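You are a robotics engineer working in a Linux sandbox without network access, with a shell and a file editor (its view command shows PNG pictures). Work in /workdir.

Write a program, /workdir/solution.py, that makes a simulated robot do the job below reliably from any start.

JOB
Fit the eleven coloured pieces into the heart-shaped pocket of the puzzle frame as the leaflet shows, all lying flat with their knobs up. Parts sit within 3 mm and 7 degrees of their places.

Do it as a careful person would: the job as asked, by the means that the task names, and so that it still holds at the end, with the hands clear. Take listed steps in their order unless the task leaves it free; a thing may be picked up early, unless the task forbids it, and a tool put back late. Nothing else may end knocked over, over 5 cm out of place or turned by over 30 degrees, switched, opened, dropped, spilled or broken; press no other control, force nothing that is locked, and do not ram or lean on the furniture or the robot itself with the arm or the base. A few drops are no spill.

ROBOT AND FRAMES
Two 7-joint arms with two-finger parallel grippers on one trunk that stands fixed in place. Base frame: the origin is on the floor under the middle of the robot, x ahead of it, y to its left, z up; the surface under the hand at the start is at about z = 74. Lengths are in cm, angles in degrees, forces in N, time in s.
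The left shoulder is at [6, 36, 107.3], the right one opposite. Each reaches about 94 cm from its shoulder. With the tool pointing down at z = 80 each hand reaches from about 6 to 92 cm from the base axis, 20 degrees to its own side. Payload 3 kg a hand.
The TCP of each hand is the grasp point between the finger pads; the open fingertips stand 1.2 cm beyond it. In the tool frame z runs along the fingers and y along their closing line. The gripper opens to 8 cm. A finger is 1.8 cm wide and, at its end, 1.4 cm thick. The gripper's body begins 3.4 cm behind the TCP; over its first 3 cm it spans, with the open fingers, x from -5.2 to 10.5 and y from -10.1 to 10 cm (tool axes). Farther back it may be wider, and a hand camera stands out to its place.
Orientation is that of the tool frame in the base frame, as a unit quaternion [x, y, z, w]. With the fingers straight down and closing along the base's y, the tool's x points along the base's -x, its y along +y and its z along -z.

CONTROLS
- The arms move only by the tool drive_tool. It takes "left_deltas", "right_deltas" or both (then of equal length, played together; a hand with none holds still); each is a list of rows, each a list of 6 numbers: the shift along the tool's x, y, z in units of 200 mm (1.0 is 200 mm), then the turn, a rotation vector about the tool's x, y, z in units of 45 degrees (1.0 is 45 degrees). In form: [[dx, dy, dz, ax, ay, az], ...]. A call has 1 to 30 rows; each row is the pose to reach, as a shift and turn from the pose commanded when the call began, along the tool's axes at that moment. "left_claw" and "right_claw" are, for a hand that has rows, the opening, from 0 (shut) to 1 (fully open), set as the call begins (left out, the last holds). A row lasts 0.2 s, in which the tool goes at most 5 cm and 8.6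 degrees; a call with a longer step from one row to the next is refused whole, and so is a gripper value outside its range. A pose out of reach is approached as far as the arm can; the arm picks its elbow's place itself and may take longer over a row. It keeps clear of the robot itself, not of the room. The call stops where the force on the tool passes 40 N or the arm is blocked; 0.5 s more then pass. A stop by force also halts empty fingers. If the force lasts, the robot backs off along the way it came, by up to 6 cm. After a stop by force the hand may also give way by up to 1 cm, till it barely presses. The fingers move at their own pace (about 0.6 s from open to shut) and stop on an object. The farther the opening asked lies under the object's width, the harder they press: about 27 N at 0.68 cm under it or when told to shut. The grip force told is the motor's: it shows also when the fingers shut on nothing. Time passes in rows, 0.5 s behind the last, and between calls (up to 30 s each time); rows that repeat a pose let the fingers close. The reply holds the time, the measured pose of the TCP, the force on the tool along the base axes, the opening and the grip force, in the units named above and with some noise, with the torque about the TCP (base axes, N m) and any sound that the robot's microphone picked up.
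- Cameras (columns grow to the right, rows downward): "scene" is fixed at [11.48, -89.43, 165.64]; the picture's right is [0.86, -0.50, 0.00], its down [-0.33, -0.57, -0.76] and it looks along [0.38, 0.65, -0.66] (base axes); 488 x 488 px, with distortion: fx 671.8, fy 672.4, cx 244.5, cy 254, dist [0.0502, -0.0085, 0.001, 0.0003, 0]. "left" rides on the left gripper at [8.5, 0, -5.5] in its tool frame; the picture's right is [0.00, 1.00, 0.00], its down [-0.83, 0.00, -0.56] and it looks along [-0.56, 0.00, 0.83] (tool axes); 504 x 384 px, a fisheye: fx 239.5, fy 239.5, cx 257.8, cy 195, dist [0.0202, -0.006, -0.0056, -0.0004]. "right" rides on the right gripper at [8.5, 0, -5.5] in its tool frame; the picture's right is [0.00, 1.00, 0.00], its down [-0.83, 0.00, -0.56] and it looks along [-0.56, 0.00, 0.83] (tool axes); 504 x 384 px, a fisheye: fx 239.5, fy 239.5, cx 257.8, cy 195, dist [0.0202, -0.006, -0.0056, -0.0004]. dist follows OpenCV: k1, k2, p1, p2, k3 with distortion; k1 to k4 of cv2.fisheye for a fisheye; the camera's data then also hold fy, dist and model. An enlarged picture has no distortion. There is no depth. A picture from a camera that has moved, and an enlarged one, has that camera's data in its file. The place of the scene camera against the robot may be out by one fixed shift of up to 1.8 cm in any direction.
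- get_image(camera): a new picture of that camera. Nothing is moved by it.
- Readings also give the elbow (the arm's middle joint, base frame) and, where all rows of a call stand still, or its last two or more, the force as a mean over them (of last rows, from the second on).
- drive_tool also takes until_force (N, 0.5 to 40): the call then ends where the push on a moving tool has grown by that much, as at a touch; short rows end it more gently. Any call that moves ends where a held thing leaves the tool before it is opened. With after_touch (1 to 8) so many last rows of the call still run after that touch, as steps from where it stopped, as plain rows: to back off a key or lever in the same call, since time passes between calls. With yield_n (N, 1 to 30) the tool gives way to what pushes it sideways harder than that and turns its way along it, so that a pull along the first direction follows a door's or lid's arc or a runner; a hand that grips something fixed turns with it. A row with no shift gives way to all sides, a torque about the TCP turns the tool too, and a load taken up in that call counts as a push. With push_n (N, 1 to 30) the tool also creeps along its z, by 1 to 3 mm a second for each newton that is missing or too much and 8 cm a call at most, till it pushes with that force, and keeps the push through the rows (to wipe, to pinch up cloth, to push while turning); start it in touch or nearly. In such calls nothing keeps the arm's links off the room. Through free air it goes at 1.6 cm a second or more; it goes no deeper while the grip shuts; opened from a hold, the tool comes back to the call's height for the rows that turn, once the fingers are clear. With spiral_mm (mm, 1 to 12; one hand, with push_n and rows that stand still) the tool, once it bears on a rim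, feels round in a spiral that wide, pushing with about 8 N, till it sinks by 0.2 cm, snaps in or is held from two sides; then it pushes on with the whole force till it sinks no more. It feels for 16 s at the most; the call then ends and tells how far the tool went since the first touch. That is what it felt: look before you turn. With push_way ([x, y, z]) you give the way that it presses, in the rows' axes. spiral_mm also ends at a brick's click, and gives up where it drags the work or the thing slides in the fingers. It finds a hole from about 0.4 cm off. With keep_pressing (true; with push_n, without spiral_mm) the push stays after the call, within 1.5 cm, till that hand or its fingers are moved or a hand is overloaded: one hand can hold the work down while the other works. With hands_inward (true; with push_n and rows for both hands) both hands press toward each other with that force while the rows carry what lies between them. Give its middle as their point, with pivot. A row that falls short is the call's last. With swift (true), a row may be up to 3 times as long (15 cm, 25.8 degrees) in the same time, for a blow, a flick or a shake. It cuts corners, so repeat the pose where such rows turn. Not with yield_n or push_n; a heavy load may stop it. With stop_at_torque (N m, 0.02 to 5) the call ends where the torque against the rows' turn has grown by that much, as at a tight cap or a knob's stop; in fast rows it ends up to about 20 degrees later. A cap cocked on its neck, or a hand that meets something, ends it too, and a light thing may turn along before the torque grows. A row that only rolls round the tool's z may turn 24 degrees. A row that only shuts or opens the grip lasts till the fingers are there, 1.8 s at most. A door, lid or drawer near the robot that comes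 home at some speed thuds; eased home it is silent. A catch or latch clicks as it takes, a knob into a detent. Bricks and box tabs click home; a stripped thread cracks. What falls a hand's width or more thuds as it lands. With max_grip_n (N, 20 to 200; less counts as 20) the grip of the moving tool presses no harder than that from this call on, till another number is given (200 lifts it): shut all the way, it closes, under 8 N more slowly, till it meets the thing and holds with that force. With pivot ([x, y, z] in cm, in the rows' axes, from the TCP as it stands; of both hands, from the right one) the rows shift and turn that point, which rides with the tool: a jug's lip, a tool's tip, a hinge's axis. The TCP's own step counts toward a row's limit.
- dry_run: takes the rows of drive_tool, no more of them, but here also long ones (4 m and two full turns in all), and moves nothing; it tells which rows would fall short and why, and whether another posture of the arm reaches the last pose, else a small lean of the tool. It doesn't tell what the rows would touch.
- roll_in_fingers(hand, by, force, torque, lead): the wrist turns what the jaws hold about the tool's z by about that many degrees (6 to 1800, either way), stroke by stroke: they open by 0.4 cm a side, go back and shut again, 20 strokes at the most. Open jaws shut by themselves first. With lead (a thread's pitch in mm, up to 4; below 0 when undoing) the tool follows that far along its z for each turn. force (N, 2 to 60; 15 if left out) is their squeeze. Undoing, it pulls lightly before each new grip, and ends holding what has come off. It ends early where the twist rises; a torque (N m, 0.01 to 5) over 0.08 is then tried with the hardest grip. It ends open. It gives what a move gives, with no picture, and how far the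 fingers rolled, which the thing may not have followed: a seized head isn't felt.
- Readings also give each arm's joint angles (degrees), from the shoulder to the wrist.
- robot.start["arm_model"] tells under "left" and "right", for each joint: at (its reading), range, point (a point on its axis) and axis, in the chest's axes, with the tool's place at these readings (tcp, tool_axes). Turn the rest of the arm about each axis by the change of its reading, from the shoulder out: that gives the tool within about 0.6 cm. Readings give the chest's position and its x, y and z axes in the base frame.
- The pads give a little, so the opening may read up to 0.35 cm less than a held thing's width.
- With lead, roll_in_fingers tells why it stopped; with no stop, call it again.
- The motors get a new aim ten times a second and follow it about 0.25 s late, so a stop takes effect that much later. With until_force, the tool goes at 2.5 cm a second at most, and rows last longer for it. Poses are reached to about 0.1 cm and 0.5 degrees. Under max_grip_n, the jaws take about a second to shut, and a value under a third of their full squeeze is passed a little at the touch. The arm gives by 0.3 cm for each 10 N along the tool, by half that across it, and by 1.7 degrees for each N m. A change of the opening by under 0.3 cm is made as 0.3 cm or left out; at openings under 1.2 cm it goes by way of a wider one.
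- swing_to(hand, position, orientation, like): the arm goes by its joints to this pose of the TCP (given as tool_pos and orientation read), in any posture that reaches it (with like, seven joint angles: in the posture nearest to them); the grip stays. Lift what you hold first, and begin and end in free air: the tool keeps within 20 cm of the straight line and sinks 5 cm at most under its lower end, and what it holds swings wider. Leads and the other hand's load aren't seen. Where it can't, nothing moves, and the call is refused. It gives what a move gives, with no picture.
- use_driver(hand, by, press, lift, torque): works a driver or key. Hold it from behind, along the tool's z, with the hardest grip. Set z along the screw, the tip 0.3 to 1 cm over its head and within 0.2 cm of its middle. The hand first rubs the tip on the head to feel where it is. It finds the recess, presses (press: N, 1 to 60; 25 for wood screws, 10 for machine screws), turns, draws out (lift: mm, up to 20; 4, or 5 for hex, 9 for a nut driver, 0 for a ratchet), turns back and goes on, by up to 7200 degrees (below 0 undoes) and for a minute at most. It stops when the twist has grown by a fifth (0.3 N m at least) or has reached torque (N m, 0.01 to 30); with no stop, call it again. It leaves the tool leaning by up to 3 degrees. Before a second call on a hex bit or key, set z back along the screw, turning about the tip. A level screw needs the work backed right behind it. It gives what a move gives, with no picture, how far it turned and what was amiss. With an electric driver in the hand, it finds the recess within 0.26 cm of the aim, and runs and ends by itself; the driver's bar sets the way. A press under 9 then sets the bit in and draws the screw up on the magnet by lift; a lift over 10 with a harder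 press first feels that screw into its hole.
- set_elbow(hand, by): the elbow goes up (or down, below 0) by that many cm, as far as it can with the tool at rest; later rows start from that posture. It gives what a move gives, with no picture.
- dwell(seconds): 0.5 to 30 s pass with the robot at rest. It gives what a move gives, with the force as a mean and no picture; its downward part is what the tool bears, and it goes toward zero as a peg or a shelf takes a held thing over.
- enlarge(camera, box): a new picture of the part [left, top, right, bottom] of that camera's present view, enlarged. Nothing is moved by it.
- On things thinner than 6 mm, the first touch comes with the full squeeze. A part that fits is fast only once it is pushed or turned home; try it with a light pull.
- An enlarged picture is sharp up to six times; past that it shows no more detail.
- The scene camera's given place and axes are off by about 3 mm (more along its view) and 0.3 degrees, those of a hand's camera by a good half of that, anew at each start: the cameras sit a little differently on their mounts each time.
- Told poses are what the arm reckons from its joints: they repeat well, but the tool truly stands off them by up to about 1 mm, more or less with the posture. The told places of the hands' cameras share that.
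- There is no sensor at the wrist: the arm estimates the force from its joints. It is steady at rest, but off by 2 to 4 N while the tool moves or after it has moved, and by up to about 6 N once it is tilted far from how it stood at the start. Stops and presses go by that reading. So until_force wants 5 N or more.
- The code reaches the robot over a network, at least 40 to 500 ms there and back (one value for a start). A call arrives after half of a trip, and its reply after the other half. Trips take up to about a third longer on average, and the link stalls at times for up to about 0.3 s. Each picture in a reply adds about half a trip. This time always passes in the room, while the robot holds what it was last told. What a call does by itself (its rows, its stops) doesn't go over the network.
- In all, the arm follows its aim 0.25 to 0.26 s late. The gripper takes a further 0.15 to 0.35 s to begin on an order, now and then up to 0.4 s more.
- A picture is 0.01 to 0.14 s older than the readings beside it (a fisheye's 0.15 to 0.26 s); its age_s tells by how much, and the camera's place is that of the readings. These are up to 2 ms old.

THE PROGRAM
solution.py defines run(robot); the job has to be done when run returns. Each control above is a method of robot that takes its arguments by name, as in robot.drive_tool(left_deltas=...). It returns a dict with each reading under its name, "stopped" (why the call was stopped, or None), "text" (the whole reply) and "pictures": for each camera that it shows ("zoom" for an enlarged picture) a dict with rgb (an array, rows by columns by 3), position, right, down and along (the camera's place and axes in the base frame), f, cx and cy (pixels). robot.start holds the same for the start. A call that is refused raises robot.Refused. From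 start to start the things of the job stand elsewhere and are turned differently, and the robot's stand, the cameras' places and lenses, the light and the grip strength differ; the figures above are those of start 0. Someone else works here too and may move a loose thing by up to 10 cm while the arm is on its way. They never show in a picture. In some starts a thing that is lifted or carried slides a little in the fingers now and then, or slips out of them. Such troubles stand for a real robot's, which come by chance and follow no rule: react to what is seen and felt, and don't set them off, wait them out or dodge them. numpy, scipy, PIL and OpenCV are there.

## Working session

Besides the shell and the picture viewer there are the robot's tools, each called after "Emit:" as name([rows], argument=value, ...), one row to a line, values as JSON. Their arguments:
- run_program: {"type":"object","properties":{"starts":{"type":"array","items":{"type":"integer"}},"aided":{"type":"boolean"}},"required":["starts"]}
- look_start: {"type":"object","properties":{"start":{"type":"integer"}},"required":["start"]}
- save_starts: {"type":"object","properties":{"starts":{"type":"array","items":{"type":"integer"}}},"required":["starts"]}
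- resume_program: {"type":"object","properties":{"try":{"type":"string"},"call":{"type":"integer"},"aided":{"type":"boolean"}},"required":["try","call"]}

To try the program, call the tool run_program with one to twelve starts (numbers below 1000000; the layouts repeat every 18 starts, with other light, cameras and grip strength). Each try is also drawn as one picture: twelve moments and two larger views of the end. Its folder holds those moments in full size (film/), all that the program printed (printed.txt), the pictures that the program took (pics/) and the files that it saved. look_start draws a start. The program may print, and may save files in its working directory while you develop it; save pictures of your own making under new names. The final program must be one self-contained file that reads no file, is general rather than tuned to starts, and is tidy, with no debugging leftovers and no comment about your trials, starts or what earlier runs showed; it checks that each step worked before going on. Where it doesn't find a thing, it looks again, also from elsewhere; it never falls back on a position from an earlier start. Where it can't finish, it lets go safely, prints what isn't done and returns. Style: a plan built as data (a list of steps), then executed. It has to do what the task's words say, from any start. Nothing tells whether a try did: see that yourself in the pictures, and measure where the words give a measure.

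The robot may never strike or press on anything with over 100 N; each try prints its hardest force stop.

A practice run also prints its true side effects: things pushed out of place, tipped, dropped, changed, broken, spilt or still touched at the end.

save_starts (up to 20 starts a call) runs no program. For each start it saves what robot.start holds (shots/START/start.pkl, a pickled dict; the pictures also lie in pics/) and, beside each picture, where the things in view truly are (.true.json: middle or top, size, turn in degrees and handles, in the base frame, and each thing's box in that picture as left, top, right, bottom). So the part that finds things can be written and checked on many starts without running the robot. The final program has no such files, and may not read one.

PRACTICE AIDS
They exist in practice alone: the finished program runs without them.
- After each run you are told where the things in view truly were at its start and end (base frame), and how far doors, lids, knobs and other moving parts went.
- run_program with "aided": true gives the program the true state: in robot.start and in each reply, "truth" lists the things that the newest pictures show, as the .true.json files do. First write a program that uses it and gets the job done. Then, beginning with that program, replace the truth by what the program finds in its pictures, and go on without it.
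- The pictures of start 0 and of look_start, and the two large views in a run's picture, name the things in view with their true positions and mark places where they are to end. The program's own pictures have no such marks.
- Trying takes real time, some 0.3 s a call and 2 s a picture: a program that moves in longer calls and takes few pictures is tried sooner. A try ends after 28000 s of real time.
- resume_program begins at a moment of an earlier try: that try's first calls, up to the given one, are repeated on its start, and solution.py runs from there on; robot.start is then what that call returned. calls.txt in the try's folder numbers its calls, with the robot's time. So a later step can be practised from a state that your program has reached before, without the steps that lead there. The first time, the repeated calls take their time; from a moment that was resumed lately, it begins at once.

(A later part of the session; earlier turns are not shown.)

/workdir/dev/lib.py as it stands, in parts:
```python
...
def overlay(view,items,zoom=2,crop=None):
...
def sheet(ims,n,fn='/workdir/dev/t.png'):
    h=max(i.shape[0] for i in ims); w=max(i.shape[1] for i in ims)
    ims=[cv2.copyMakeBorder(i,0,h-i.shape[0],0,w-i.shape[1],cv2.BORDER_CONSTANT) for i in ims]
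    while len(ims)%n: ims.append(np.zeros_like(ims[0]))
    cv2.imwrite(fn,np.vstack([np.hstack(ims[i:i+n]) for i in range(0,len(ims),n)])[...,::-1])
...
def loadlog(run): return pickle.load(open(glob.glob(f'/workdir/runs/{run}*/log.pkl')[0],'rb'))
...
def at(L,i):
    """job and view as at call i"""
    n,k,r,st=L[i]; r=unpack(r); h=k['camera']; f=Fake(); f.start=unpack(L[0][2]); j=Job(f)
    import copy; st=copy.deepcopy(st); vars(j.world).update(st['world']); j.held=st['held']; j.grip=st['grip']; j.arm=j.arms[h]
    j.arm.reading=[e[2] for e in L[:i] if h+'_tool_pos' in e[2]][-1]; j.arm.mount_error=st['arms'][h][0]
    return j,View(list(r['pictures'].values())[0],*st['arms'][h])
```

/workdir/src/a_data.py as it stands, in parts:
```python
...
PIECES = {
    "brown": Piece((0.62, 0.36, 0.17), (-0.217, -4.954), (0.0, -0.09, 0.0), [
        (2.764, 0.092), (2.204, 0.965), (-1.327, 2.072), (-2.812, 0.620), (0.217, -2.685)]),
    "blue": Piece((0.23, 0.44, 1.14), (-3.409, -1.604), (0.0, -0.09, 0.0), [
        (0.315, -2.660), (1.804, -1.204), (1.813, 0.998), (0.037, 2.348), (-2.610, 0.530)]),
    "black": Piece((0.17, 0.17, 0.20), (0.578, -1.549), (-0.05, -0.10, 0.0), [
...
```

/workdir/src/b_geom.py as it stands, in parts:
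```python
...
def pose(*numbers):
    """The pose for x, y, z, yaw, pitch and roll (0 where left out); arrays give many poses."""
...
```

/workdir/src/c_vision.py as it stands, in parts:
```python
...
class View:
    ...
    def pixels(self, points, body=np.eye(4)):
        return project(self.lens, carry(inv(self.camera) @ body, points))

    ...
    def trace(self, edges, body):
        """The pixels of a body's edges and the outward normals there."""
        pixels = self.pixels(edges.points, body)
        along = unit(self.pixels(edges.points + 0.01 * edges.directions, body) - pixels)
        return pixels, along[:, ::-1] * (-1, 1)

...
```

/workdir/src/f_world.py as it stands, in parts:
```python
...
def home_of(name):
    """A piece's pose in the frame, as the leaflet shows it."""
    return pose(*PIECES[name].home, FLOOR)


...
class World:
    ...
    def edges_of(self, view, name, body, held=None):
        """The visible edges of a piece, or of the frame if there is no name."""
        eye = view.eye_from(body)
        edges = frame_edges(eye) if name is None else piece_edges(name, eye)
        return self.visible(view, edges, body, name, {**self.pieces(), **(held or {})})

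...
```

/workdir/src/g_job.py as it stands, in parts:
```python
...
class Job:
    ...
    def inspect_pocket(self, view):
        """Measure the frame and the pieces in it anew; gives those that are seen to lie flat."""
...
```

Emit:
run_program(starts=[56,57,58,59,61,62,63,64,65,66,67,68])

```text
start 56: the program ran to its end; ended at 516 s after 374 calls; force stops 0; side effects: none; picture: runs/020_start56/film.png
truly, at the start (base frame, cm): puzzle frame middle [72.9, -2.6, 74.9], turned -73.0 degrees; puzzle piece middle [70.3, 35.0, 75.5], turned -50.0 degrees; puzzle piece middle [73.9, -27.7, 75.5], turned -95.0 degrees; puzzle piece middle [58.0, 42.0, 75.5], turned 74.0 degrees; puzzle piece middle [45.5, -26.5, 75.5], turned 68.0 degrees; puzzle piece middle [78.7, -20.5, 75.5], turned -74.0 degrees; puzzle piece middle [76.3, -41.8, 75.5], turned 65.0 degrees; puzzle piece middle [68.1, 18.6, 75.5], turned -1.0 degrees; puzzle piece middle [53.7, -9.3, 75.5], turned -94.0 degrees; puzzle piece middle [47.3, 32.5, 75.5], turned -33.0 degrees; puzzle piece middle [72.6, 25.6, 75.5], turned 145.0 degrees; puzzle piece middle [86.4, 31.3, 75.5], turned 74.0 degrees
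truly, at the end (base frame, cm): puzzle frame middle [72.9, -2.6, 74.9], turned -73.0 degrees; puzzle piece middle [77.5, 1.1, 76.6], turned -73.0 degrees; puzzle piece middle [78.6, -3.5, 76.6], turned -73.0 degrees; puzzle piece middle [76.6, 5.0, 76.6], turned -73.0 degrees; puzzle piece middle [79.4, -7.4, 76.6], turned -73.0 degrees; puzzle piece middle [72.5, 3.3, 76.6], turned -73.0 degrees; puzzle piece middle [75.8, -7.0, 76.6], turned -73.0 degrees; puzzle piece middle [74.3, -1.5, 76.6], turned -73.0 degrees; puzzle piece middle [70.1, 0.4, 76.6], turned -73.0 degrees; puzzle piece middle [71.7, -7.3, 76.6], turned -73.0 degrees; puzzle piece middle [71.5, -3.5, 76.6], turned -73.0 degrees; puzzle piece middle [67.7, -3.9, 76.6], turned -73.0 degrees
fit black: the black piece isn't where it was
brown: 0.8 mm and 0.1 degrees off
blue: 0.9 mm and 0.2 degrees off
black: 2.6 mm and 0.1 degrees off
pink: 1.6 mm and 0.1 degrees off
orange: 1.6 mm and 0.0 degrees off
white: 1.2 mm and 0.3 degrees off
green: 0.5 mm and 0.3 degrees off
purple: 0.5 mm and 0.2 degrees off
teal: 0.8 mm and 0.9 degrees off
yellow: 0.9 mm and 0.1 degrees off
red: 0.3 mm and 0.0 degrees off
All eleven pieces lie in their places.
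real 774 s, cpu 30 s {'clock': 515.5, 'n': 374, 'elbowleft': 38.0, 'lowleft': 108.4, 'elbowright': 37.9, 'lowright': 107.6, 'share': 0.8}

start 57: the program ran to its end; ended at 540 s after 362 calls; force stops 0; side effects: none; picture: runs/020_start57/film.png
truly, at the start (base frame, cm): puzzle frame middle [65.6, 5.1, 74.9], turned -94.0 degrees; puzzle piece middle [72.6, 25.9, 75.5], turned -143.0 degrees; puzzle piece middle [59.3, -23.2, 75.5], turned 145.0 degrees; puzzle piece middle [44.5, 5.5, 75.5], turned 118.0 degrees; puzzle piece middle [48.7, -12.1, 75.5], turned -58.0 degrees; puzzle piece middle [85.1, -23.9, 75.5], turned -50.0 degrees; puzzle piece middle [45.6, -32.1, 75.5], turned 150.0 degrees; puzzle piece middle [86.3, 34.8, 75.5], turned 62.0 degrees; puzzle piece middle [73.9, -25.5, 75.5], turned 16.0 degrees; puzzle piece middle [48.1, 23.3, 75.5], turned 31.0 degrees; puzzle piece middle [61.8, 30.9, 75.5], turned -162.0 degrees; puzzle piece middle [75.1, 37.6, 75.5], turned -6.0 degrees
truly, at the end (base frame, cm): puzzle frame middle [65.6, 5.1, 74.9], turned -94.0 degrees; puzzle piece middle [71.3, 6.9, 76.6], turned -94.0 degrees; puzzle piece middle [70.6, 2.2, 76.6], turned -95.0 degrees; puzzle piece middle [71.8, 10.8, 76.6], turned -94.0 degrees; puzzle piece middle [69.9, -1.7, 76.6], turned -95.0 degrees; puzzle piece middle [67.4, 10.9, 76.6], turned -94.0 degrees; puzzle piece middle [66.6, 0.0, 76.6], turned -95.0 degrees; puzzle piece middle [67.3, 5.7, 76.6], turned -94.0 degrees; puzzle piece middle [64.1, 9.0, 76.6], turned -94.0 degrees; puzzle piece middle [62.8, 1.1, 76.6], turned -94.0 degrees; puzzle piece middle [64.0, 4.8, 76.6], turned -95.0 degrees; puzzle piece middle [60.3, 5.7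, 76.6], turned -94.0 degrees
brown: 0.9 mm and 0.1 degrees off
blue: 0.7 mm and 0.1 degrees off
black: 1.6 mm and 0.1 degrees off
pink: 0.8 mm and 0.1 degrees off
orange: 1.1 mm and 0.3 degrees off
white: 1.1 mm and 0.0 degrees off
green: 0.9 mm and 0.8 degrees off
purple: 0.4 mm and 0.7 degrees off
teal: 0.7 mm and 0.3 degrees off
yellow: 1.2 mm and 0.7 degrees off
red: 0.8 mm and 0.2 degrees off
All eleven pieces lie in their places.
real 776 s, cpu 26 s {'clock': 540.4, 'n': 362, 'elbowleft': 37.9, 'lowleft': 114.7, 'elbowright': 37.5, 'lowright': 107.4, 'share': 0.8}

start 58: the program ran to its end; ended at 524 s after 351 calls; force stops 0; side effects: none; picture: runs/020_start58/film.png
truly, at the start (base frame, cm): puzzle frame middle [69.5, -8.7, 74.9], turned -73.0 degrees; puzzle piece middle [73.7, 11.5, 75.5], turned 0.0 degrees; puzzle piece middle [75.5, -36.0, 75.5], turned 146.0 degrees; puzzle piece middle [61.7, 10.9, 75.5], turned 172.0 degrees; puzzle piece middle [63.0, -39.4, 75.5], turned -37.0 degrees; puzzle piece middle [48.6, -33.8, 75.5], turned 142.0 degrees; puzzle piece middle [47.2, -24.0, 75.5], turned 175.0 degrees; puzzle piece middle [50.1, 6.6, 75.5], turned -31.0 degrees; puzzle piece middle [60.4, -26.0, 75.5], turned 93.0 degrees; puzzle piece middle [51.7, 24.5, 75.5], turned -84.0 degrees; puzzle piece middle [80.4, 29.9, 75.5], turned 30.0 degrees; puzzle piece middle [47.4, 16.4, 75.5], turned -42.0 degrees
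truly, at the end (base frame, cm): puzzle frame middle [69.5, -8.7, 74.9], turned -73.0 degrees; puzzle piece middle [74.1, -5.1, 76.6], turned -74.0 degrees; puzzle piece middle [75.1, -9.6, 76.6], turned -72.0 degrees; puzzle piece middle [73.2, -1.1, 76.6], turned -73.0 degrees; puzzle piece middle [75.8, -13.6, 76.6], turned -74.0 degrees; puzzle piece middle [69.1, -2.6, 76.6], turned -73.0 degrees; puzzle piece middle [72.2, -13.1, 76.6], turned -73.0 degrees; puzzle piece middle [70.9, -7.4, 76.6], turned -73.0 degrees; puzzle piece middle [66.7, -5.6, 76.6], turned -73.0 degrees; puzzle piece middle [68.3, -13.4, 76.6], turned -73.0 degrees; puzzle piece middle [68.1, -9.6, 76.6], turned -73.0 degrees; puzzle piece middle [64.3, -10.0, 76.6], turned -73.0 degrees
brown: 0.6 mm and 0.0 degrees off
blue: 0.5 mm and 0.0 degrees off
black: 1.4 mm and 0.3 degrees off
pink: 1.0 mm and 0.1 degrees off
orange: 0.4 mm and 0.0 degrees off
white: 0.9 mm and 0.0 degrees off
green: 1.3 mm and 0.7 degrees off
purple: 1.0 mm and 0.7 degrees off
teal: 1.0 mm and 1.1 degrees off
yellow: 1.2 mm and 1.2 degrees off
red: 0.9 mm and 0.0 degrees off
All eleven pieces lie in their places.
real 785 s, cpu 29 s {'clock': 524.0, 'n': 351, 'elbowleft': 37.1, 'lowleft': 108.0, 'elbowright': 37.2, 'lowright': 116.0, 'share': 0.9}

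start 59: the program ran to its end; ended at 679 s after 392 calls; force stops 0; side effects: none; picture: runs/020_start59/film.png
truly, at the start (base frame, cm): puzzle frame middle [69.4, -8.6, 74.9], turned -91.0 degrees; puzzle piece middle [86.0, 17.5, 75.5], turned 61.0 degrees; puzzle piece middle [74.8, -50.7, 75.5], turned -123.0 degrees; puzzle piece middle [66.8, 31.5, 75.5], turned 83.0 degrees; puzzle piece middle [75.9, -38.5, 75.5], turned 120.0 degrees; puzzle piece middle [84.6, -31.0, 75.5], turned 11.0 degrees; puzzle piece middle [56.6, -31.0, 75.5], turned 40.0 degrees; puzzle piece middle [72.6, 12.3, 75.5], turned -134.0 degrees; puzzle piece middle [61.0, -41.3, 75.5], turned -61.0 degrees; puzzle piece middle [84.8, 4.1, 75.5], turned 176.0 degrees; puzzle piece middle [70.2, 23.2, 75.5], turned 88.0 degrees; puzzle piece middle [50.9, 7.5, 75.5], turned -113.0 degrees
truly, at the end (base frame, cm): puzzle frame middle [69.4, -8.6, 74.9], turned -91.0 degrees; puzzle piece middle [74.9, -6.5, 76.6], turned -91.0 degrees; puzzle piece middle [74.5, -11.2, 76.6], turned -91.0 degrees; puzzle piece middle [75.2, -2.5, 76.6], turned -91.0 degrees; puzzle piece middle [74.0, -15.2, 76.6], turned -92.0 degrees; puzzle piece middle [70.8, -2.7, 76.6], turned -91.0 degrees; puzzle piece middle [70.7, -13.6, 76.6], turned -91.0 degrees; puzzle piece middle [71.1, -7.9, 76.6], turned -90.0 degrees; puzzle piece middle [67.6, -4.8, 76.6], turned -91.0 degrees; puzzle piece middle [66.8, -12.7, 76.6], turned -91.0 degrees; puzzle piece middle [67.8, -9.0, 76.6], turned -90.0 degrees; puzzle piece middle [64.1, -8.3, 76.6], turned -91.0 degrees
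fit black: the black piece isn't where it was
brown: 0.7 mm and 0.0 degrees off
blue: 1.1 mm and 0.2 degrees off
black: 1.1 mm and 0.2 degrees off
pink: 1.2 mm and 0.2 degrees off
orange: 1.5 mm and 0.0 degrees off
white: 0.6 mm and 0.7 degrees off
green: 1.3 mm and 0.2 degrees off
purple: 0.8 mm and 0.6 degrees off
teal: 0.4 mm and 0.4 degrees off
yellow: 1.0 mm and 0.3 degrees off
red: 0.6 mm and 0.1 degrees off
All eleven pieces lie in their places.
real 965 s, cpu 40 s {'clock': 679.1, 'n': 392, 'elbowleft': 37.2, 'lowleft': 110.3, 'elbowright': 40.4, 'lowright': 101.5, 'share': 0.9}

start 61: the program ran to its end; ended at 563 s after 376 calls; force stops 0; side effects: none; picture: runs/020_start61/film.png
truly, at the start (base frame, cm): puzzle frame middle [71.4, 4.2, 74.9], turned -97.0 degrees; puzzle piece middle [74.8, 25.8, 75.5], turned 169.0 degrees; puzzle piece middle [70.9, -22.8, 75.5], turned 168.0 degrees; puzzle piece middle [43.4, 20.5, 75.5], turned 102.0 degrees; puzzle piece middle [75.6, -34.9, 75.5], turned 47.0 degrees; puzzle piece middle [53.8, -28.2, 75.5], turned 16.0 degrees; puzzle piece middle [59.8, -18.0, 75.5], turned -36.0 degrees; puzzle piece middle [94.3, 27.9, 75.5], turned -11.0 degrees; puzzle piece middle [51.5, 0.7, 75.5], turned 154.0 degrees; puzzle piece middle [81.8, 43.8, 75.5], turned 93.0 degrees; puzzle piece middle [55.9, 41.5, 75.5], turned -119.0 degrees; puzzle piece middle [59.7, 29.1, 75.5], turned -75.0 degrees
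truly, at the end (base frame, cm): puzzle frame middle [71.4, 4.2, 74.9], turned -97.0 degrees; puzzle piece middle [77.0, 5.7, 76.6], turned -97.0 degrees; puzzle piece middle [76.2, 1.2, 76.6], turned -96.0 degrees; puzzle piece middle [77.8, 9.7, 76.6], turned -96.0 degrees; puzzle piece middle [75.4, -2.8, 76.6], turned -97.0 degrees; puzzle piece middle [73.5, 10.0, 76.6], turned -97.0 degrees; puzzle piece middle [72.2, -0.8, 76.6], turned -95.0 degrees; puzzle piece middle [73.1, 4.8, 76.6], turned -97.0 degrees; puzzle piece middle [70.0, 8.2, 76.6], turned -97.0 degrees; puzzle piece middle [68.4, 0.5, 76.6], turned -96.0 degrees; puzzle piece middle [69.7, 4.0, 76.6], turned -96.0 degrees; puzzle piece middle [66.1, 5.1, 76.6], turned -97.0 degrees
brown: 0.5 mm and 0.1 degrees off
blue: 0.5 mm and 0.1 degrees off
black: 2.4 mm and 0.2 degrees off
pink: 1.3 mm and 0.5 degrees off
orange: 0.2 mm and 0.3 degrees off
white: 0.9 mm and 0.2 degrees off
green: 0.9 mm and 1.1 degrees off
purple: 0.6 mm and 0.5 degrees off
teal: 0.7 mm and 1.5 degrees off
yellow: 1.0 mm and 0.4 degrees off
red: 1.1 mm and 0.2 degrees off
All eleven pieces lie in their places.
real 823 s, cpu 37 s {'clock': 563.0, 'n': 376, 'elbowleft': 38.4, 'lowleft': 102.3, 'elbowright': 38.5, 'lowright': 107.8, 'share': 0.8}

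start 62: the program ran to its end; ended at 509 s after 369 calls; force stops 0; side effects: none; picture: runs/020_start62/film.png
truly, at the start (base frame, cm): puzzle frame middle [69.7, 2.0, 74.9], turned -104.0 degrees; puzzle piece middle [73.4, 24.8, 75.5], turned 169.0 degrees; puzzle piece middle [60.8, -21.1, 75.5], turned -97.0 degrees; puzzle piece middle [51.5, 21.3, 75.5], turned -35.0 degrees; puzzle piece middle [77.5, -16.4, 75.5], turned 25.0 degrees; puzzle piece middle [56.5, -28.9, 75.5], turned -50.0 degrees; puzzle piece middle [78.3, -25.8, 75.5], turned 52.0 degrees; puzzle piece middle [65.7, 37.3, 75.5], turned 42.0 degrees; puzzle piece middle [43.8, -26.8, 75.5], turned -47.0 degrees; puzzle piece middle [55.4, 39.1, 75.5], turned 57.0 degrees; puzzle piece middle [84.5, 38.4, 75.5], turned 8.0 degrees; puzzle piece middle [89.3, 24.2, 75.5], turned 144.0 degrees
truly, at the end (base frame, cm): puzzle frame middle [69.7, 2.0, 74.9], turned -104.0 degrees; puzzle piece middle [75.5, 2.9, 76.6], turned -104.0 degrees; puzzle piece middle [74.0, -1.6, 76.6], turned -104.0 degrees; puzzle piece middle [76.7, 6.7, 76.6], turned -104.0 degrees; puzzle piece middle [72.8, -5.4, 76.6], turned -105.0 degrees; puzzle piece middle [72.4, 7.5, 76.6], turned -104.0 degrees; puzzle piece middle [69.8, -3.0, 76.6], turned -104.0 degrees; puzzle piece middle [71.5, 2.4, 76.6], turned -104.0 degrees; puzzle piece middle [68.8, 6.2, 76.6], turned -104.0 degrees; puzzle piece middle [66.2, -1.3, 76.6], turned -104.0 degrees; puzzle piece middle [68.0, 2.0, 76.6], turned -104.0 degrees; puzzle piece middle [64.5, 3.6, 76.6], turned -104.0 degrees
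brown: 0.7 mm and 0.0 degrees off
blue: 0.6 mm and 0.1 degrees off
black: 0.3 mm and 0.2 degrees off
pink: 1.3 mm and 0.1 degrees off
orange: 0.9 mm and 0.2 degrees off
white: 0.4 mm and 0.2 degrees off
green: 1.7 mm and 0.1 degrees off
purple: 0.4 mm and 0.5 degrees off
teal: 0.6 mm and 0.9 degrees off
yellow: 0.9 mm and 0.2 degrees off
red: 0.5 mm and 0.2 degrees off
All eleven pieces lie in their places.
real 806 s, cpu 26 s {'clock': 508.5, 'n': 369, 'elbowleft': 37.2, 'lowleft': 109.5, 'elbowright': 37.3, 'lowright': 107.9, 'share': 0.9}

start 63: the program ran to its end; ended at 566 s after 391 calls; force stops 0; side effects: none; picture: runs/020_start63/film.png
truly, at the start (base frame, cm): puzzle frame middle [62.3, -0.3, 74.9], turned 88.0 degrees; puzzle piece middle [84.1, 26.8, 75.5], turned -162.0 degrees; puzzle piece middle [79.6, -30.7, 75.5], turned -1.0 degrees; puzzle piece middle [59.9, 37.4, 75.5], turned 9.0 degrees; puzzle piece middle [66.7, -38.7, 75.5], turned -89.0 degrees; puzzle piece middle [78.7, -22.4, 75.5], turned -101.0 degrees; puzzle piece middle [42.9, -12.8, 75.5], turned 170.0 degrees; puzzle piece middle [42.6, 25.4, 75.5], turned 101.0 degrees; puzzle piece middle [57.5, -22.6, 75.5], turned -45.0 degrees; puzzle piece middle [79.6, 8.4, 75.5], turned 155.0 degrees; puzzle piece middle [58.7, 24.8, 75.5], turned 59.0 degrees; puzzle piece middle [71.6, 33.1, 75.5], turned 33.0 degrees
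truly, at the end (base frame, cm): puzzle frame middle [62.3, -0.3, 74.9], turned 88.0 degrees; puzzle piece middle [56.9, -2.2, 76.6], turned 89.0 degrees; puzzle piece middle [57.2, 2.4, 76.6], turned 88.0 degrees; puzzle piece middle [56.5, -6.4, 76.6], turned 90.0 degrees; puzzle piece middle [57.8, 6.3, 76.6], turned 88.0 degrees; puzzle piece middle [60.9, -6.2, 76.6], turned 89.0 degrees; puzzle piece middle [61.1, 4.7, 76.6], turned 89.0 degrees; puzzle piece middle [60.7, -1.0, 76.6], turned 88.0 degrees; puzzle piece middle [64.1, -4.1, 76.6], turned 88.0 degrees; puzzle piece middle [65.0, 3.8, 76.6], turned 89.0 degrees; puzzle piece middle [64.0, 0.1, 76.6], turned 88.0 degrees; puzzle piece middle [67.6, -0.7, 76.6], turned 88.0 degrees
fit teal: the left hand stopped short: stopped in row 5 (left hand): the held thing left the tool; the commanded pose is now the measured one
brown: 0.3 mm and 0.0 degrees off
blue: 0.8 mm and 0.0 degrees off
black: 0.9 mm and 0.2 degrees off
pink: 1.2 mm and 0.1 degrees off
orange: 0.6 mm and 0.4 degrees off
white: 1.3 mm and 0.1 degrees off
green: 1.4 mm and 1.0 degrees off
purple: 1.0 mm and 0.2 degrees off
teal: 1.1 mm and 0.9 degrees off
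yellow: 1.1 mm and 0.5 degrees off
red: 1.5 mm and 0.3 degrees off
All eleven pieces lie in their places.
real 829 s, cpu 33 s {'clock': 566.4, 'n': 391, 'elbowleft': 37.2, 'lowleft': 109.1, 'elbowright': 37.2, 'lowright': 105.9, 'share': 0.8}

start 64: the program ran to its end; ended at 585 s after 384 calls; force stops 0; side effects: none; picture: runs/020_start64/film.png
truly, at the start (base frame, cm): puzzle frame middle [68.6, -2.6, 74.9], turned -179.0 degrees; puzzle piece middle [75.2, 17.5, 75.5], turned 143.0 degrees; puzzle piece middle [77.2, -39.0, 75.5], turned -126.0 degrees; puzzle piece middle [54.2, 12.5, 75.5], turned -77.0 degrees; puzzle piece middle [66.4, -22.0, 75.5], turned -143.0 degrees; puzzle piece middle [60.2, -34.5, 75.5], turned 63.0 degrees; puzzle piece middle [49.2, -50.8, 75.5], turned -4.0 degrees; puzzle piece middle [85.8, 10.5, 75.5], turned 178.0 degrees; puzzle piece middle [41.6, -31.5, 75.5], turned 175.0 degrees; puzzle piece middle [57.8, 26.9, 75.5], turned 92.0 degrees; puzzle piece middle [68.3, 25.3, 75.5], turned -1.0 degrees; puzzle piece middle [85.8, 18.5, 75.5], turned 51.0 degrees; leaflet middle [93.4, -20.1, 87.3], turned -87.0 degrees
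truly, at the end (base frame, cm): puzzle frame middle [68.6, -2.6, 74.9], turned -179.0 degrees; puzzle piece middle [70.8, -8.1, 76.6], turned -180.0 degrees; puzzle piece middle [66.2, -7.7, 76.6], turned -179.0 degrees; puzzle piece middle [74.9, -8.2, 76.6], turned -179.0 degrees; puzzle piece middle [62.2, -7.5, 76.6], turned -180.0 degrees; puzzle piece middle [74.6, -3.8, 76.6], turned -179.0 degrees; puzzle piece middle [63.6, -4.1, 76.6], turned -179.0 degrees; puzzle piece middle [69.5, -4.3, 76.6], turned -179.0 degrees; puzzle piece middle [72.4, -0.7, 76.6], turned -179.0 degrees; puzzle piece middle [64.4, -0.2, 76.6], turned -179.0 degrees; puzzle piece middle [68.1, -1.1, 76.6], turned -180.0 degrees; puzzle piece middle [68.7, 2.7, 76.6], turned -179.0 degrees
fit green: the right hand stopped short: stopped in row 16 (right hand): the held thing left the tool; the commanded pose is now the measured one
brown: 0.3 mm and 0.1 degrees off
blue: 0.8 mm and 0.1 degrees off
black: 0.8 mm and 0.6 degrees off
pink: 0.7 mm and 0.1 degrees off
orange: 0.6 mm and 0.1 degrees off
white: 0.6 mm and 0.0 degrees off
green: 0.8 mm and 0.0 degrees off
purple: 0.2 mm and 0.5 degrees off
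teal: 1.0 mm and 0.6 degrees off
yellow: 1.2 mm and 0.2 degrees off
red: 0.8 mm and 0.7 degrees off
All eleven pieces lie in their places.
real 875 s, cpu 33 s {'clock': 585.3, 'n': 384, 'elbowleft': 37.2, 'lowleft': 106.8, 'elbowright': 43.1, 'lowright': 115.1, 'share': 0.8}

start 65: the program ran to its end; ended at 748 s after 413 calls; force stops 0; side effects: none; picture: runs/020_start65/film.png
truly, at the start (base frame, cm): puzzle frame middle [76.8, -2.5, 74.9], turned -93.0 degrees; puzzle piece middle [83.0, 22.0, 75.5], turned -118.0 degrees; puzzle piece middle [74.6, -36.9, 75.5], turned -150.0 degrees; puzzle piece middle [63.1, 14.7, 75.5], turned -178.0 degrees; puzzle piece middle [65.7, -20.5, 75.5], turned 42.0 degrees; puzzle piece middle [75.9, -25.0, 75.5], turned -103.0 degrees; puzzle piece middle [54.3, -14.2, 75.5], turned -150.0 degrees; puzzle piece middle [73.6, 23.1, 75.5], turned 163.0 degrees; puzzle piece middle [62.6, -31.7, 75.5], turned -40.0 degrees; puzzle piece middle [54.3, 18.5, 75.5], turned 74.0 degrees; puzzle piece middle [68.1, 34.6, 75.5], turned -42.0 degrees; puzzle piece middle [92.9, 35.6, 75.5], turned -166.0 degrees
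truly, at the end (base frame, cm): puzzle frame middle [76.8, -2.5, 74.9], turned -93.0 degrees; puzzle piece middle [82.5, -0.6, 76.6], turned -94.0 degrees; puzzle piece middle [81.8, -5.2, 76.6], turned -93.0 degrees; puzzle piece middle [82.9, 3.4, 76.6], turned -92.0 degrees; puzzle piece middle [81.2, -9.2, 76.6], turned -94.0 degrees; puzzle piece middle [78.4, 3.3, 76.6], turned -93.0 degrees; puzzle piece middle [77.9, -7.5, 76.6], turned -93.0 degrees; puzzle piece middle [78.6, -1.8, 76.6], turned -93.0 degrees; puzzle piece middle [75.2, 1.4, 76.6], turned -93.0 degrees; puzzle piece middle [74.1, -6.5, 76.6], turned -93.0 degrees; puzzle piece middle [75.2, -2.8, 76.6], turned -93.0 degrees; puzzle piece middle [71.5, -2.0, 76.6], turned -93.0 degrees
fit black: the black piece isn't where it was
brown: 0.7 mm and 0.1 degrees off
blue: 0.8 mm and 0.2 degrees off
black: 2.1 mm and 0.2 degrees off
pink: 1.2 mm and 0.0 degrees off
orange: 1.4 mm and 0.1 degrees off
white: 0.5 mm and 0.2 degrees off
green: 1.5 mm and 0.3 degrees off
purple: 0.8 mm and 1.3 degrees off
teal: 0.2 mm and 1.0 degrees off
yellow: 0.7 mm and 0.1 degrees off
red: 0.4 mm and 0.4 degrees off
All eleven pieces lie in their places.
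real 1015 s, cpu 50 s {'clock': 747.3, 'n': 413, 'elbowleft': 37.1, 'lowleft': 105.8, 'elbowright': 39.3, 'lowright': 108.3, 'share': 0.8}

start 66: the program ran to its end; ended at 526 s after 369 calls; force stops 0; side effects: none; picture: runs/020_start66/film.png
truly, at the start (base frame, cm): puzzle frame middle [68.2, -6.5, 74.9], turned -90.0 degrees; puzzle piece middle [73.9, 10.4, 75.5], turned -93.0 degrees; puzzle piece middle [74.8, -34.1, 75.5], turned -92.0 degrees; puzzle piece middle [79.2, 17.4, 75.5], turned 100.0 degrees; puzzle piece middle [77.8, -24.6, 75.5], turned -144.0 degrees; puzzle piece middle [83.2, -36.7, 75.5], turned 43.0 degrees; puzzle piece middle [58.4, -29.3, 75.5], turned 61.0 degrees; puzzle piece middle [62.7, 35.5, 75.5], turned -119.0 degrees; puzzle piece middle [75.4, -44.1, 75.5], turned -89.0 degrees; puzzle piece middle [56.3, 24.0, 75.5], turned -6.0 degrees; puzzle piece middle [51.0, 3.2, 75.5], turned -135.0 degrees; puzzle piece middle [89.7, 27.1, 75.5], turned -127.0 degrees
truly, at the end (base frame, cm): puzzle frame middle [68.2, -6.5, 74.9], turned -90.0 degrees; puzzle piece middle [73.7, -4.3, 76.6], turned -90.0 degrees; puzzle piece middle [73.4, -9.0, 76.6], turned -90.0 degrees; puzzle piece middle [74.0, -0.3, 76.6], turned -90.0 degrees; puzzle piece middle [72.9, -13.0, 76.6], turned -90.0 degrees; puzzle piece middle [69.5, -0.6, 76.6], turned -90.0 degrees; puzzle piece middle [69.7, -11.6, 76.6], turned -90.0 degrees; puzzle piece middle [69.8, -5.8, 76.6], turned -89.0 degrees; puzzle piece middle [66.3, -2.7, 76.6], turned -90.0 degrees; puzzle piece middle [65.6, -10.6, 76.6], turned -90.0 degrees; puzzle piece middle [66.6, -7.0, 76.6], turned -90.0 degrees; puzzle piece middle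 [62.9, -6.2, 76.6], turned -91.0 degrees
fit white: the white piece isn't where it was
brown: 0.9 mm and 0.1 degrees off
blue: 1.0 mm and 0.1 degrees off
black: 2.3 mm and 0.2 degrees off
pink: 1.2 mm and 0.2 degrees off
orange: 0.9 mm and 0.1 degrees off
white: 1.4 mm and 1.0 degrees off
green: 0.5 mm and 0.1 degrees off
purple: 0.6 mm and 0.2 degrees off
teal: 0.3 mm and 0.4 degrees off
yellow: 0.6 mm and 0.0 degrees off
red: 0.5 mm and 0.0 degrees off
All eleven pieces lie in their places.
real 777 s, cpu 31 s {'clock': 525.4, 'n': 369, 'elbowleft': 37.3, 'lowleft': 108.7, 'elbowright': 38.6, 'lowright': 113.0, 'share': 0.8}

start 67: the program ran to its end; ended at 567 s after 408 calls; force stops 0; side effects: none; picture: runs/020_start67/film.png
truly, at the start (base frame, cm): puzzle frame middle [75.3, 6.2, 74.9], turned -88.0 degrees; puzzle piece middle [73.6, 40.1, 75.5], turned 27.0 degrees; puzzle piece middle [87.4, -11.6, 75.5], turned 11.0 degrees; puzzle piece middle [53.4, 15.5, 75.5], turned -175.0 degrees; puzzle piece middle [75.2, -12.6, 75.5], turned -112.0 degrees; puzzle piece middle [74.4, -29.1, 75.5], turned -119.0 degrees; puzzle piece middle [50.5, -29.6, 75.5], turned -32.0 degrees; puzzle piece middle [75.1, 32.2, 75.5], turned -9.0 degrees; puzzle piece middle [51.8, -10.4, 75.5], turned -115.0 degrees; puzzle piece middle [71.5, 24.2, 75.5], turned -126.0 degrees; puzzle piece middle [81.3, 45.0, 75.5], turned -25.0 degrees; puzzle piece middle [61.2, 40.5, 75.5], turned -59.0 degrees; leaflet middle [99.1, 15.8, 87.3], turned -85.0 degrees
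truly, at the end (base frame, cm): puzzle frame middle [75.3, 6.2, 74.9], turned -88.0 degrees; puzzle piece middle [80.6, 8.6, 76.6], turned -88.0 degrees; puzzle piece middle [80.6, 4.0, 76.6], turned -88.0 degrees; puzzle piece middle [80.8, 12.6, 76.6], turned -87.0 degrees; puzzle piece middle [80.3, -0.1, 76.6], turned -89.0 degrees; puzzle piece middle [76.4, 12.2, 76.6], turned -87.0 degrees; puzzle piece middle [76.9, 1.3, 76.6], turned -87.0 degrees; puzzle piece middle [76.9, 7.0, 76.6], turned -88.0 degrees; puzzle piece middle [73.3, 9.9, 76.6], turned -88.0 degrees; puzzle piece middle [72.9, 2.0, 76.6], turned -88.0 degrees; puzzle piece middle [73.6, 5.7, 76.6], turned -88.0 degrees; puzzle piece middle [69.9, 6.2, 76.6], turned -88.0 degrees
fit yellow: the yellow piece isn't where it was
brown: 0.9 mm and 0.0 degrees off
blue: 0.4 mm and 0.2 degrees off
black: 2.4 mm and 0.5 degrees off
pink: 1.2 mm and 0.3 degrees off
orange: 0.7 mm and 0.4 degrees off
white: 0.9 mm and 0.1 degrees off
green: 1.1 mm and 0.4 degrees off
purple: 0.3 mm and 1.2 degrees off
teal: 0.7 mm and 0.2 degrees off
yellow: 0.0 mm and 0.0 degrees off
red: 0.2 mm and 0.2 degrees off
All eleven pieces lie in their places.
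real 840 s, cpu 50 s {'clock': 567.1, 'n': 408, 'elbowleft': 37.3, 'lowleft': 107.7, 'elbowright': 37.2, 'lowright': 108.9, 'share': 1.0}

start 68: the program ran to its end; ended at 693 s after 390 calls; force stops 0; side effects: none; picture: runs/020_start68/film.png
truly, at the start (base frame, cm): puzzle frame middle [69.4, -12.0, 74.9], turned -77.0 degrees; puzzle piece middle [75.8, 5.5, 75.5], turned 114.0 degrees; puzzle piece middle [57.0, -44.5, 75.5], turned -107.0 degrees; puzzle piece middle [83.0, 10.3, 75.5], turned 93.0 degrees; puzzle piece middle [71.9, -30.0, 75.5], turned -104.0 degrees; puzzle piece middle [81.7, -29.6, 75.5], turned -9.0 degrees; puzzle piece middle [49.1, -28.4, 75.5], turned 178.0 degrees; puzzle piece middle [61.2, 32.9, 75.5], turned 104.0 degrees; puzzle piece middle [86.5, -40.8, 75.5], turned 137.0 degrees; puzzle piece middle [74.1, 16.7, 75.5], turned -18.0 degrees; puzzle piece middle [77.2, 33.7, 75.5], turned 168.0 degrees; puzzle piece middle [43.8, 21.1, 75.5], turned -87.0 degrees
truly, at the end (base frame, cm): puzzle frame middle [69.3, -12.0, 74.9], turned -77.0 degrees; puzzle piece middle [74.1, -8.7, 76.6], turned -76.0 degrees; puzzle piece middle [74.9, -13.2, 76.6], turned -77.0 degrees; puzzle piece middle [73.6, -4.6, 76.6], turned -76.0 degrees; puzzle piece middle [75.4, -17.2, 76.6], turned -77.0 degrees; puzzle piece middle [69.3, -5.9, 76.6], turned -77.0 degrees; puzzle piece middle [71.8, -16.5, 76.6], turned -77.0 degrees; puzzle piece middle [70.8, -10.8, 76.6], turned -77.0 degrees; puzzle piece middle [66.7, -8.7, 76.6], turned -77.0 degrees; puzzle piece middle [67.9, -16.6, 76.6], turned -77.0 degrees; puzzle piece middle [67.9, -12.8, 76.6], turned -77.0 degrees; puzzle piece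 middle [64.1, -12.9, 76.6], turned -77.0 degrees
fit black: the left hand stopped short: stopped in row 5 (left hand): the held thing left the tool; the commanded pose is now the measured one
brown: 0.7 mm and 0.1 degrees off
blue: 1.0 mm and 0.0 degrees off
black: 0.5 mm and 0.1 degrees off
pink: 0.6 mm and 0.1 degrees off
orange: 0.9 mm and 0.1 degrees off
white: 0.8 mm and 0.3 degrees off
green: 0.8 mm and 0.3 degrees off
purple: 1.1 mm and 0.6 degrees off
teal: 0.8 mm and 0.9 degrees off
yellow: 0.9 mm and 0.3 degrees off
red: 0.9 mm and 0.4 degrees off
All eleven pieces lie in their places.
real 920 s, cpu 31 s {'clock': 692.5, 'n': 390, 'elbowleft': 37.2, 'lowleft': 107.7, 'elbowright': 38.9, 'lowright': 107.8, 'share': 0.8}
```

```bash
cd /workdir/dev; python3 - <<'E'
exec(open('lib.py').read())
D={56:(72.9,-2.6,-73,71.5,-3.5),57:(65.6,5.1,-94,64.0,4.8),58:(69.5,-8.7,-73,68.1,-9.6),59:(69.4,-8.6,-91,67.8,-9.0),61:(71.4,4.2,-97,69.7,4.0),62:(69.7,2.0,-104,68.0,2.0),63:(62.3,-.3,88,64.0,.1),64:(68.6,-2.6,-179,68.1,-1.1),65:(76.8,-2.5,-93,75.2,-2.8),66:(68.2,-6.5,-90,66.6,-7.0),67:(75.3,6.2,-88,73.6,5.7),68:(69.3,-12,-77,67.9,-12.8)}
o=np.array(PIECES['black'].outline); c=(o.min(0)+o.max(0))/2+PIECES['black'].home
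import re
for s,(x,y,a,px,py) in D.items():
    e=(inv(pose(x,y,0,a))@(px,py,0,1))[:2]-c
    t=open(f'/workdir/runs/020_start{s}/trace.txt').read()
    m=re.findall(r'bla\((\S+) (\S+) \S+\|(\d+)\)',t)
    print(s,(e*10).round(1),' '.join('%s,%s|%s'%k for k in m[:2]+m[-6:]))
E
cd ../runs; for s in 56 59 65 66 67; do grep -B1 -A2 "isn't where" 020_start$s/trace.txt | cut -c1-250; done
```

```text
56 [-0.  -0.7] 0.5,-1.6|88 0.5,-1.7|87 -0.9,-0.5|77 -0.9,-0.5|82 -1.6,-2.3|100 -1.6,-2.3|69 0.3,-2.6|77 0.4,-2.5|76
57 [-0.4 -0.5] -0.6,-1.3|86 -0.6,-1.3|67 -1.2,-0.4|82 -1.2,-0.4|80 -1.3,-0.7|80 -1.4,-0.9|91 -0.8,-2.1|89 -1.0,-0.5|80
58 [-0.  -0.7] -0.7,-1.1|84 -0.8,-1.1|86 -1.6,-1.5|77 -1.5,-1.4|74 -1.6,-1.6|100 -1.7,-1.7|67 -1.3,-1.6|90 -1.3,0.5|75
59 [-0.2 -0.6] -0.6,-0.1|77 -0.6,-0.1|85 -0.9,0.4|77 -0.9,0.2|82 -0.9,0.1|63 -1.0,0.1|62 1.1,0.9|65 0.7,-2.2|63
61 [-0.5 -1.3] -0.3,-1.4|84 -0.5,-2.1|72 -0.1,0.7|60 -1.2,-0.2|66 -1.3,-0.1|67 -1.3,-0.1|59 0.5,-2.4|89 0.5,-2.4|55
62 [-0.4 -1.2] -0.2,-1.5|86 -0.6,-2.0|71 -0.9,-0.8|88 -0.9,-0.8|52 -0.8,-1.9|79 -0.7,-1.8|82 0.7,-1.3|73 -0.9,0.7|74
63 [ 0.1 -1.6] 0.3,-1.5|82 0.2,-1.3|75 -0.1,-2.0|76 0.1,-1.9|73 0.1,-1.9|53 0.1,-1.9|59 -0.9,-1.5|63 0.4,-0.2|73
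64 [0.2 0.2] -0.1,0.0|95 -0.4,-0.1|92 -3.0,0.3|69 -0.7,1.2|74 -1.2,1.4|70 -1.2,1.4|62 -0.2,-0.9|91 -0.2,-0.7|82
65 [-0.7 -0.5] -0.3,-1.1|94 -0.6,-1.2|81 -0.7,-1.5|94 -0.8,-1.8|90 -0.8,-1.8|0 -0.9,-2.0|96 -0.6,-2.0|85 -0.7,-1.9|87
66 [ 0.5 -0.7] 0.0,-0.3|64 0.1,-0.4|80 -1.1,0.0|76 -1.0,0.0|78 -1.0,-0.1|86 -1.2,-0.3|83 0.9,-2.2|76 0.7,-2.2|66
67 [-0.1 -1.9] -1.0,-1.3|89 -1.0,-1.4|86 -0.8,-1.2|78 -0.9,-1.3|78 -2.0,-1.8|99 0.2,-2.4|87 0.2,-2.2|71 0.3,-2.5|70
68 [ 0.1 -0.2] -0.3,-0.3|93 -0.3,-0.4|96 -0.0,-0.6|67 -0.8,0.6|82 -0.2,-0.0|72 -0.1,-0.1|71 -0.2,-0.4|88 -0.7,-0.0|67
 139.6 #99 identify black [ 71.85  22.96  74.01 -23.92] share 0.15
 139.6 #99 MISHAP the black piece isn't where it was
 151.0 #106 survey [ 72.96  -2.73  74.01 -73.23] [91.25 -0.5  74.01  0.  ] [-58.89  59.07] bla(80 30 141) pin(47 33 -33) ora(79 -20 -74) whi(68 18 -1) gre(76 -42 65) pur(46 -26 68) tea(58 42 74) yel(74 -28 -94) red(70 35 -49)
 164.1 #111 inspect_pocket [ 72.92  -2.63  73.99 -73.41] bro(-0.1 -0.7 -0.1|95) blu(0.7 -0.8 -0.2|98)
 155.6 #95 identify black [ 72.25  21.23  74.04 117.59] share 0.25
 155.6 #95 MISHAP the black piece isn't where it was
 165.6 #102 survey [ 69.46  -8.64  74.02 -91.18] [ 91.75 -10.75  74.02   1.  ] [-68.43  48.57] bla(77 21 79) pin(85 3 175) ora(84 -31 10) whi(73 12 -134) gre(56 -32 41) pur(76 -39 120) tea(67 32 83) yel(75 -51 -123) red(86 17 61)
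 181.4 #107 inspect_pocket [ 69.49  -8.63  74.   -91.21] bro(0.0 -0.3 0.2|98) blu(-0.0 -0.7 0.0|98)
 209.4 #116 identify black [71.08 35.33 73.95  0.85] share 0.29
 209.4 #116 MISHAP the black piece isn't where it was
 219.6 #123 survey [ 76.9   -2.62  73.94 -93.26] [92.    1.75 73.94  1.  ] [-54.38  52.21] bla(64 26 -41) pin(54 18 74) ora(76 -25 -103) whi(73 23 163) gre(54 -14 -150) pur(66 -21 42) tea(63 15 -178) yel(74 -37 -150) red(83 22 -118)
 237.0 #128 inspect_pocket [ 76.84  -2.54  73.91 -93.19] bro(-0.0 -0.7 -0.1|97) blu(0.3 -0.9 -0.1|97)
 254.6 #181 identify white [62.61 33.03 73.93 65.33] share 0.38
 254.6 #181 MISHAP the white piece isn't where it was
 263.7 #188 survey [ 68.25  -6.51  73.94 -90.37] [88.   -4.25 73.94  0.  ] [-61.39  52.85] whi(60 27 -116) gre(59 -29 61) pur(78 -25 -144) tea(79 18 100) yel(75 -34 -92) red(74 11 -93)
 277.7 #193 inspect_pocket [ 68.22  -6.51  73.88 -90.  ] bro(-0.2 -0.5 -0.2|94) blu(0.1 -0.9 -0.1|97) bla(0.3 -0.3 -0.0|84) pin(-0.3 -1.1 0.2|98) ora(-0.0 -1.0 0.1|99)
 445.3 #326 identify yellow [45.63  1.3  73.99  2.85] share 0.29
 445.3 #326 MISHAP the yellow piece isn't where it was
 454.8 #333 survey [ 75.42   6.2   73.98 -87.9 ] [89.5  15.   73.98  5.  ] [-46.76  61.85] yel(38 -3 -50) red(74 40 26)
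 468.0 #338 inspect_pocket [ 75.31   6.12  73.94 -87.77] bro(-0.1 -0.7 0.0|97) blu(-0.5 -0.2 -0.0|95) bla(-1.4 -0.6 0.1|89) pin(-0.5 -0.7 0.2|94) ora(-0.0 -0.8 0.5|95) whi(-0.5 -0.9 -0.1|100) gre(-1.2 -0.5 0.3|97) pur(-0.0 0.2 -1.2|96) tea(-0.7 -0.5 
```

```bash
cd /workdir/dev; cat > b1.py <<'E'
exec(open('lib.py').read())
ims=[]
for s in (56,59,61,66):
    L=loadlog(f'020_start{s}'); idx=[i for i,e in enumerate(L) if e[0]=='enlarge'][-2:]
    for i in idx:
        j,v=at(L,i); w=j.world; j.inspect_pocket(v); b=w.frame@home_of('black')@pose(0,-.07)
        im=overlay(v,[(w.edges_of(v,'black',b),b)],zoom=3); c=(v.pixels(np.array([(0,0,1.2)]),b)[0]*3).astype(int)
        im=(255*(im/255.)**.6).astype(np.uint8)
        ims.append(im[max(0,c[1]-230):c[1]+230,max(0,c[0]-230):c[0]+230])
print(v.rgb.shape); sheet(ims,4)
E
python3 b1.py
```

```text
(504, 504, 3)
```

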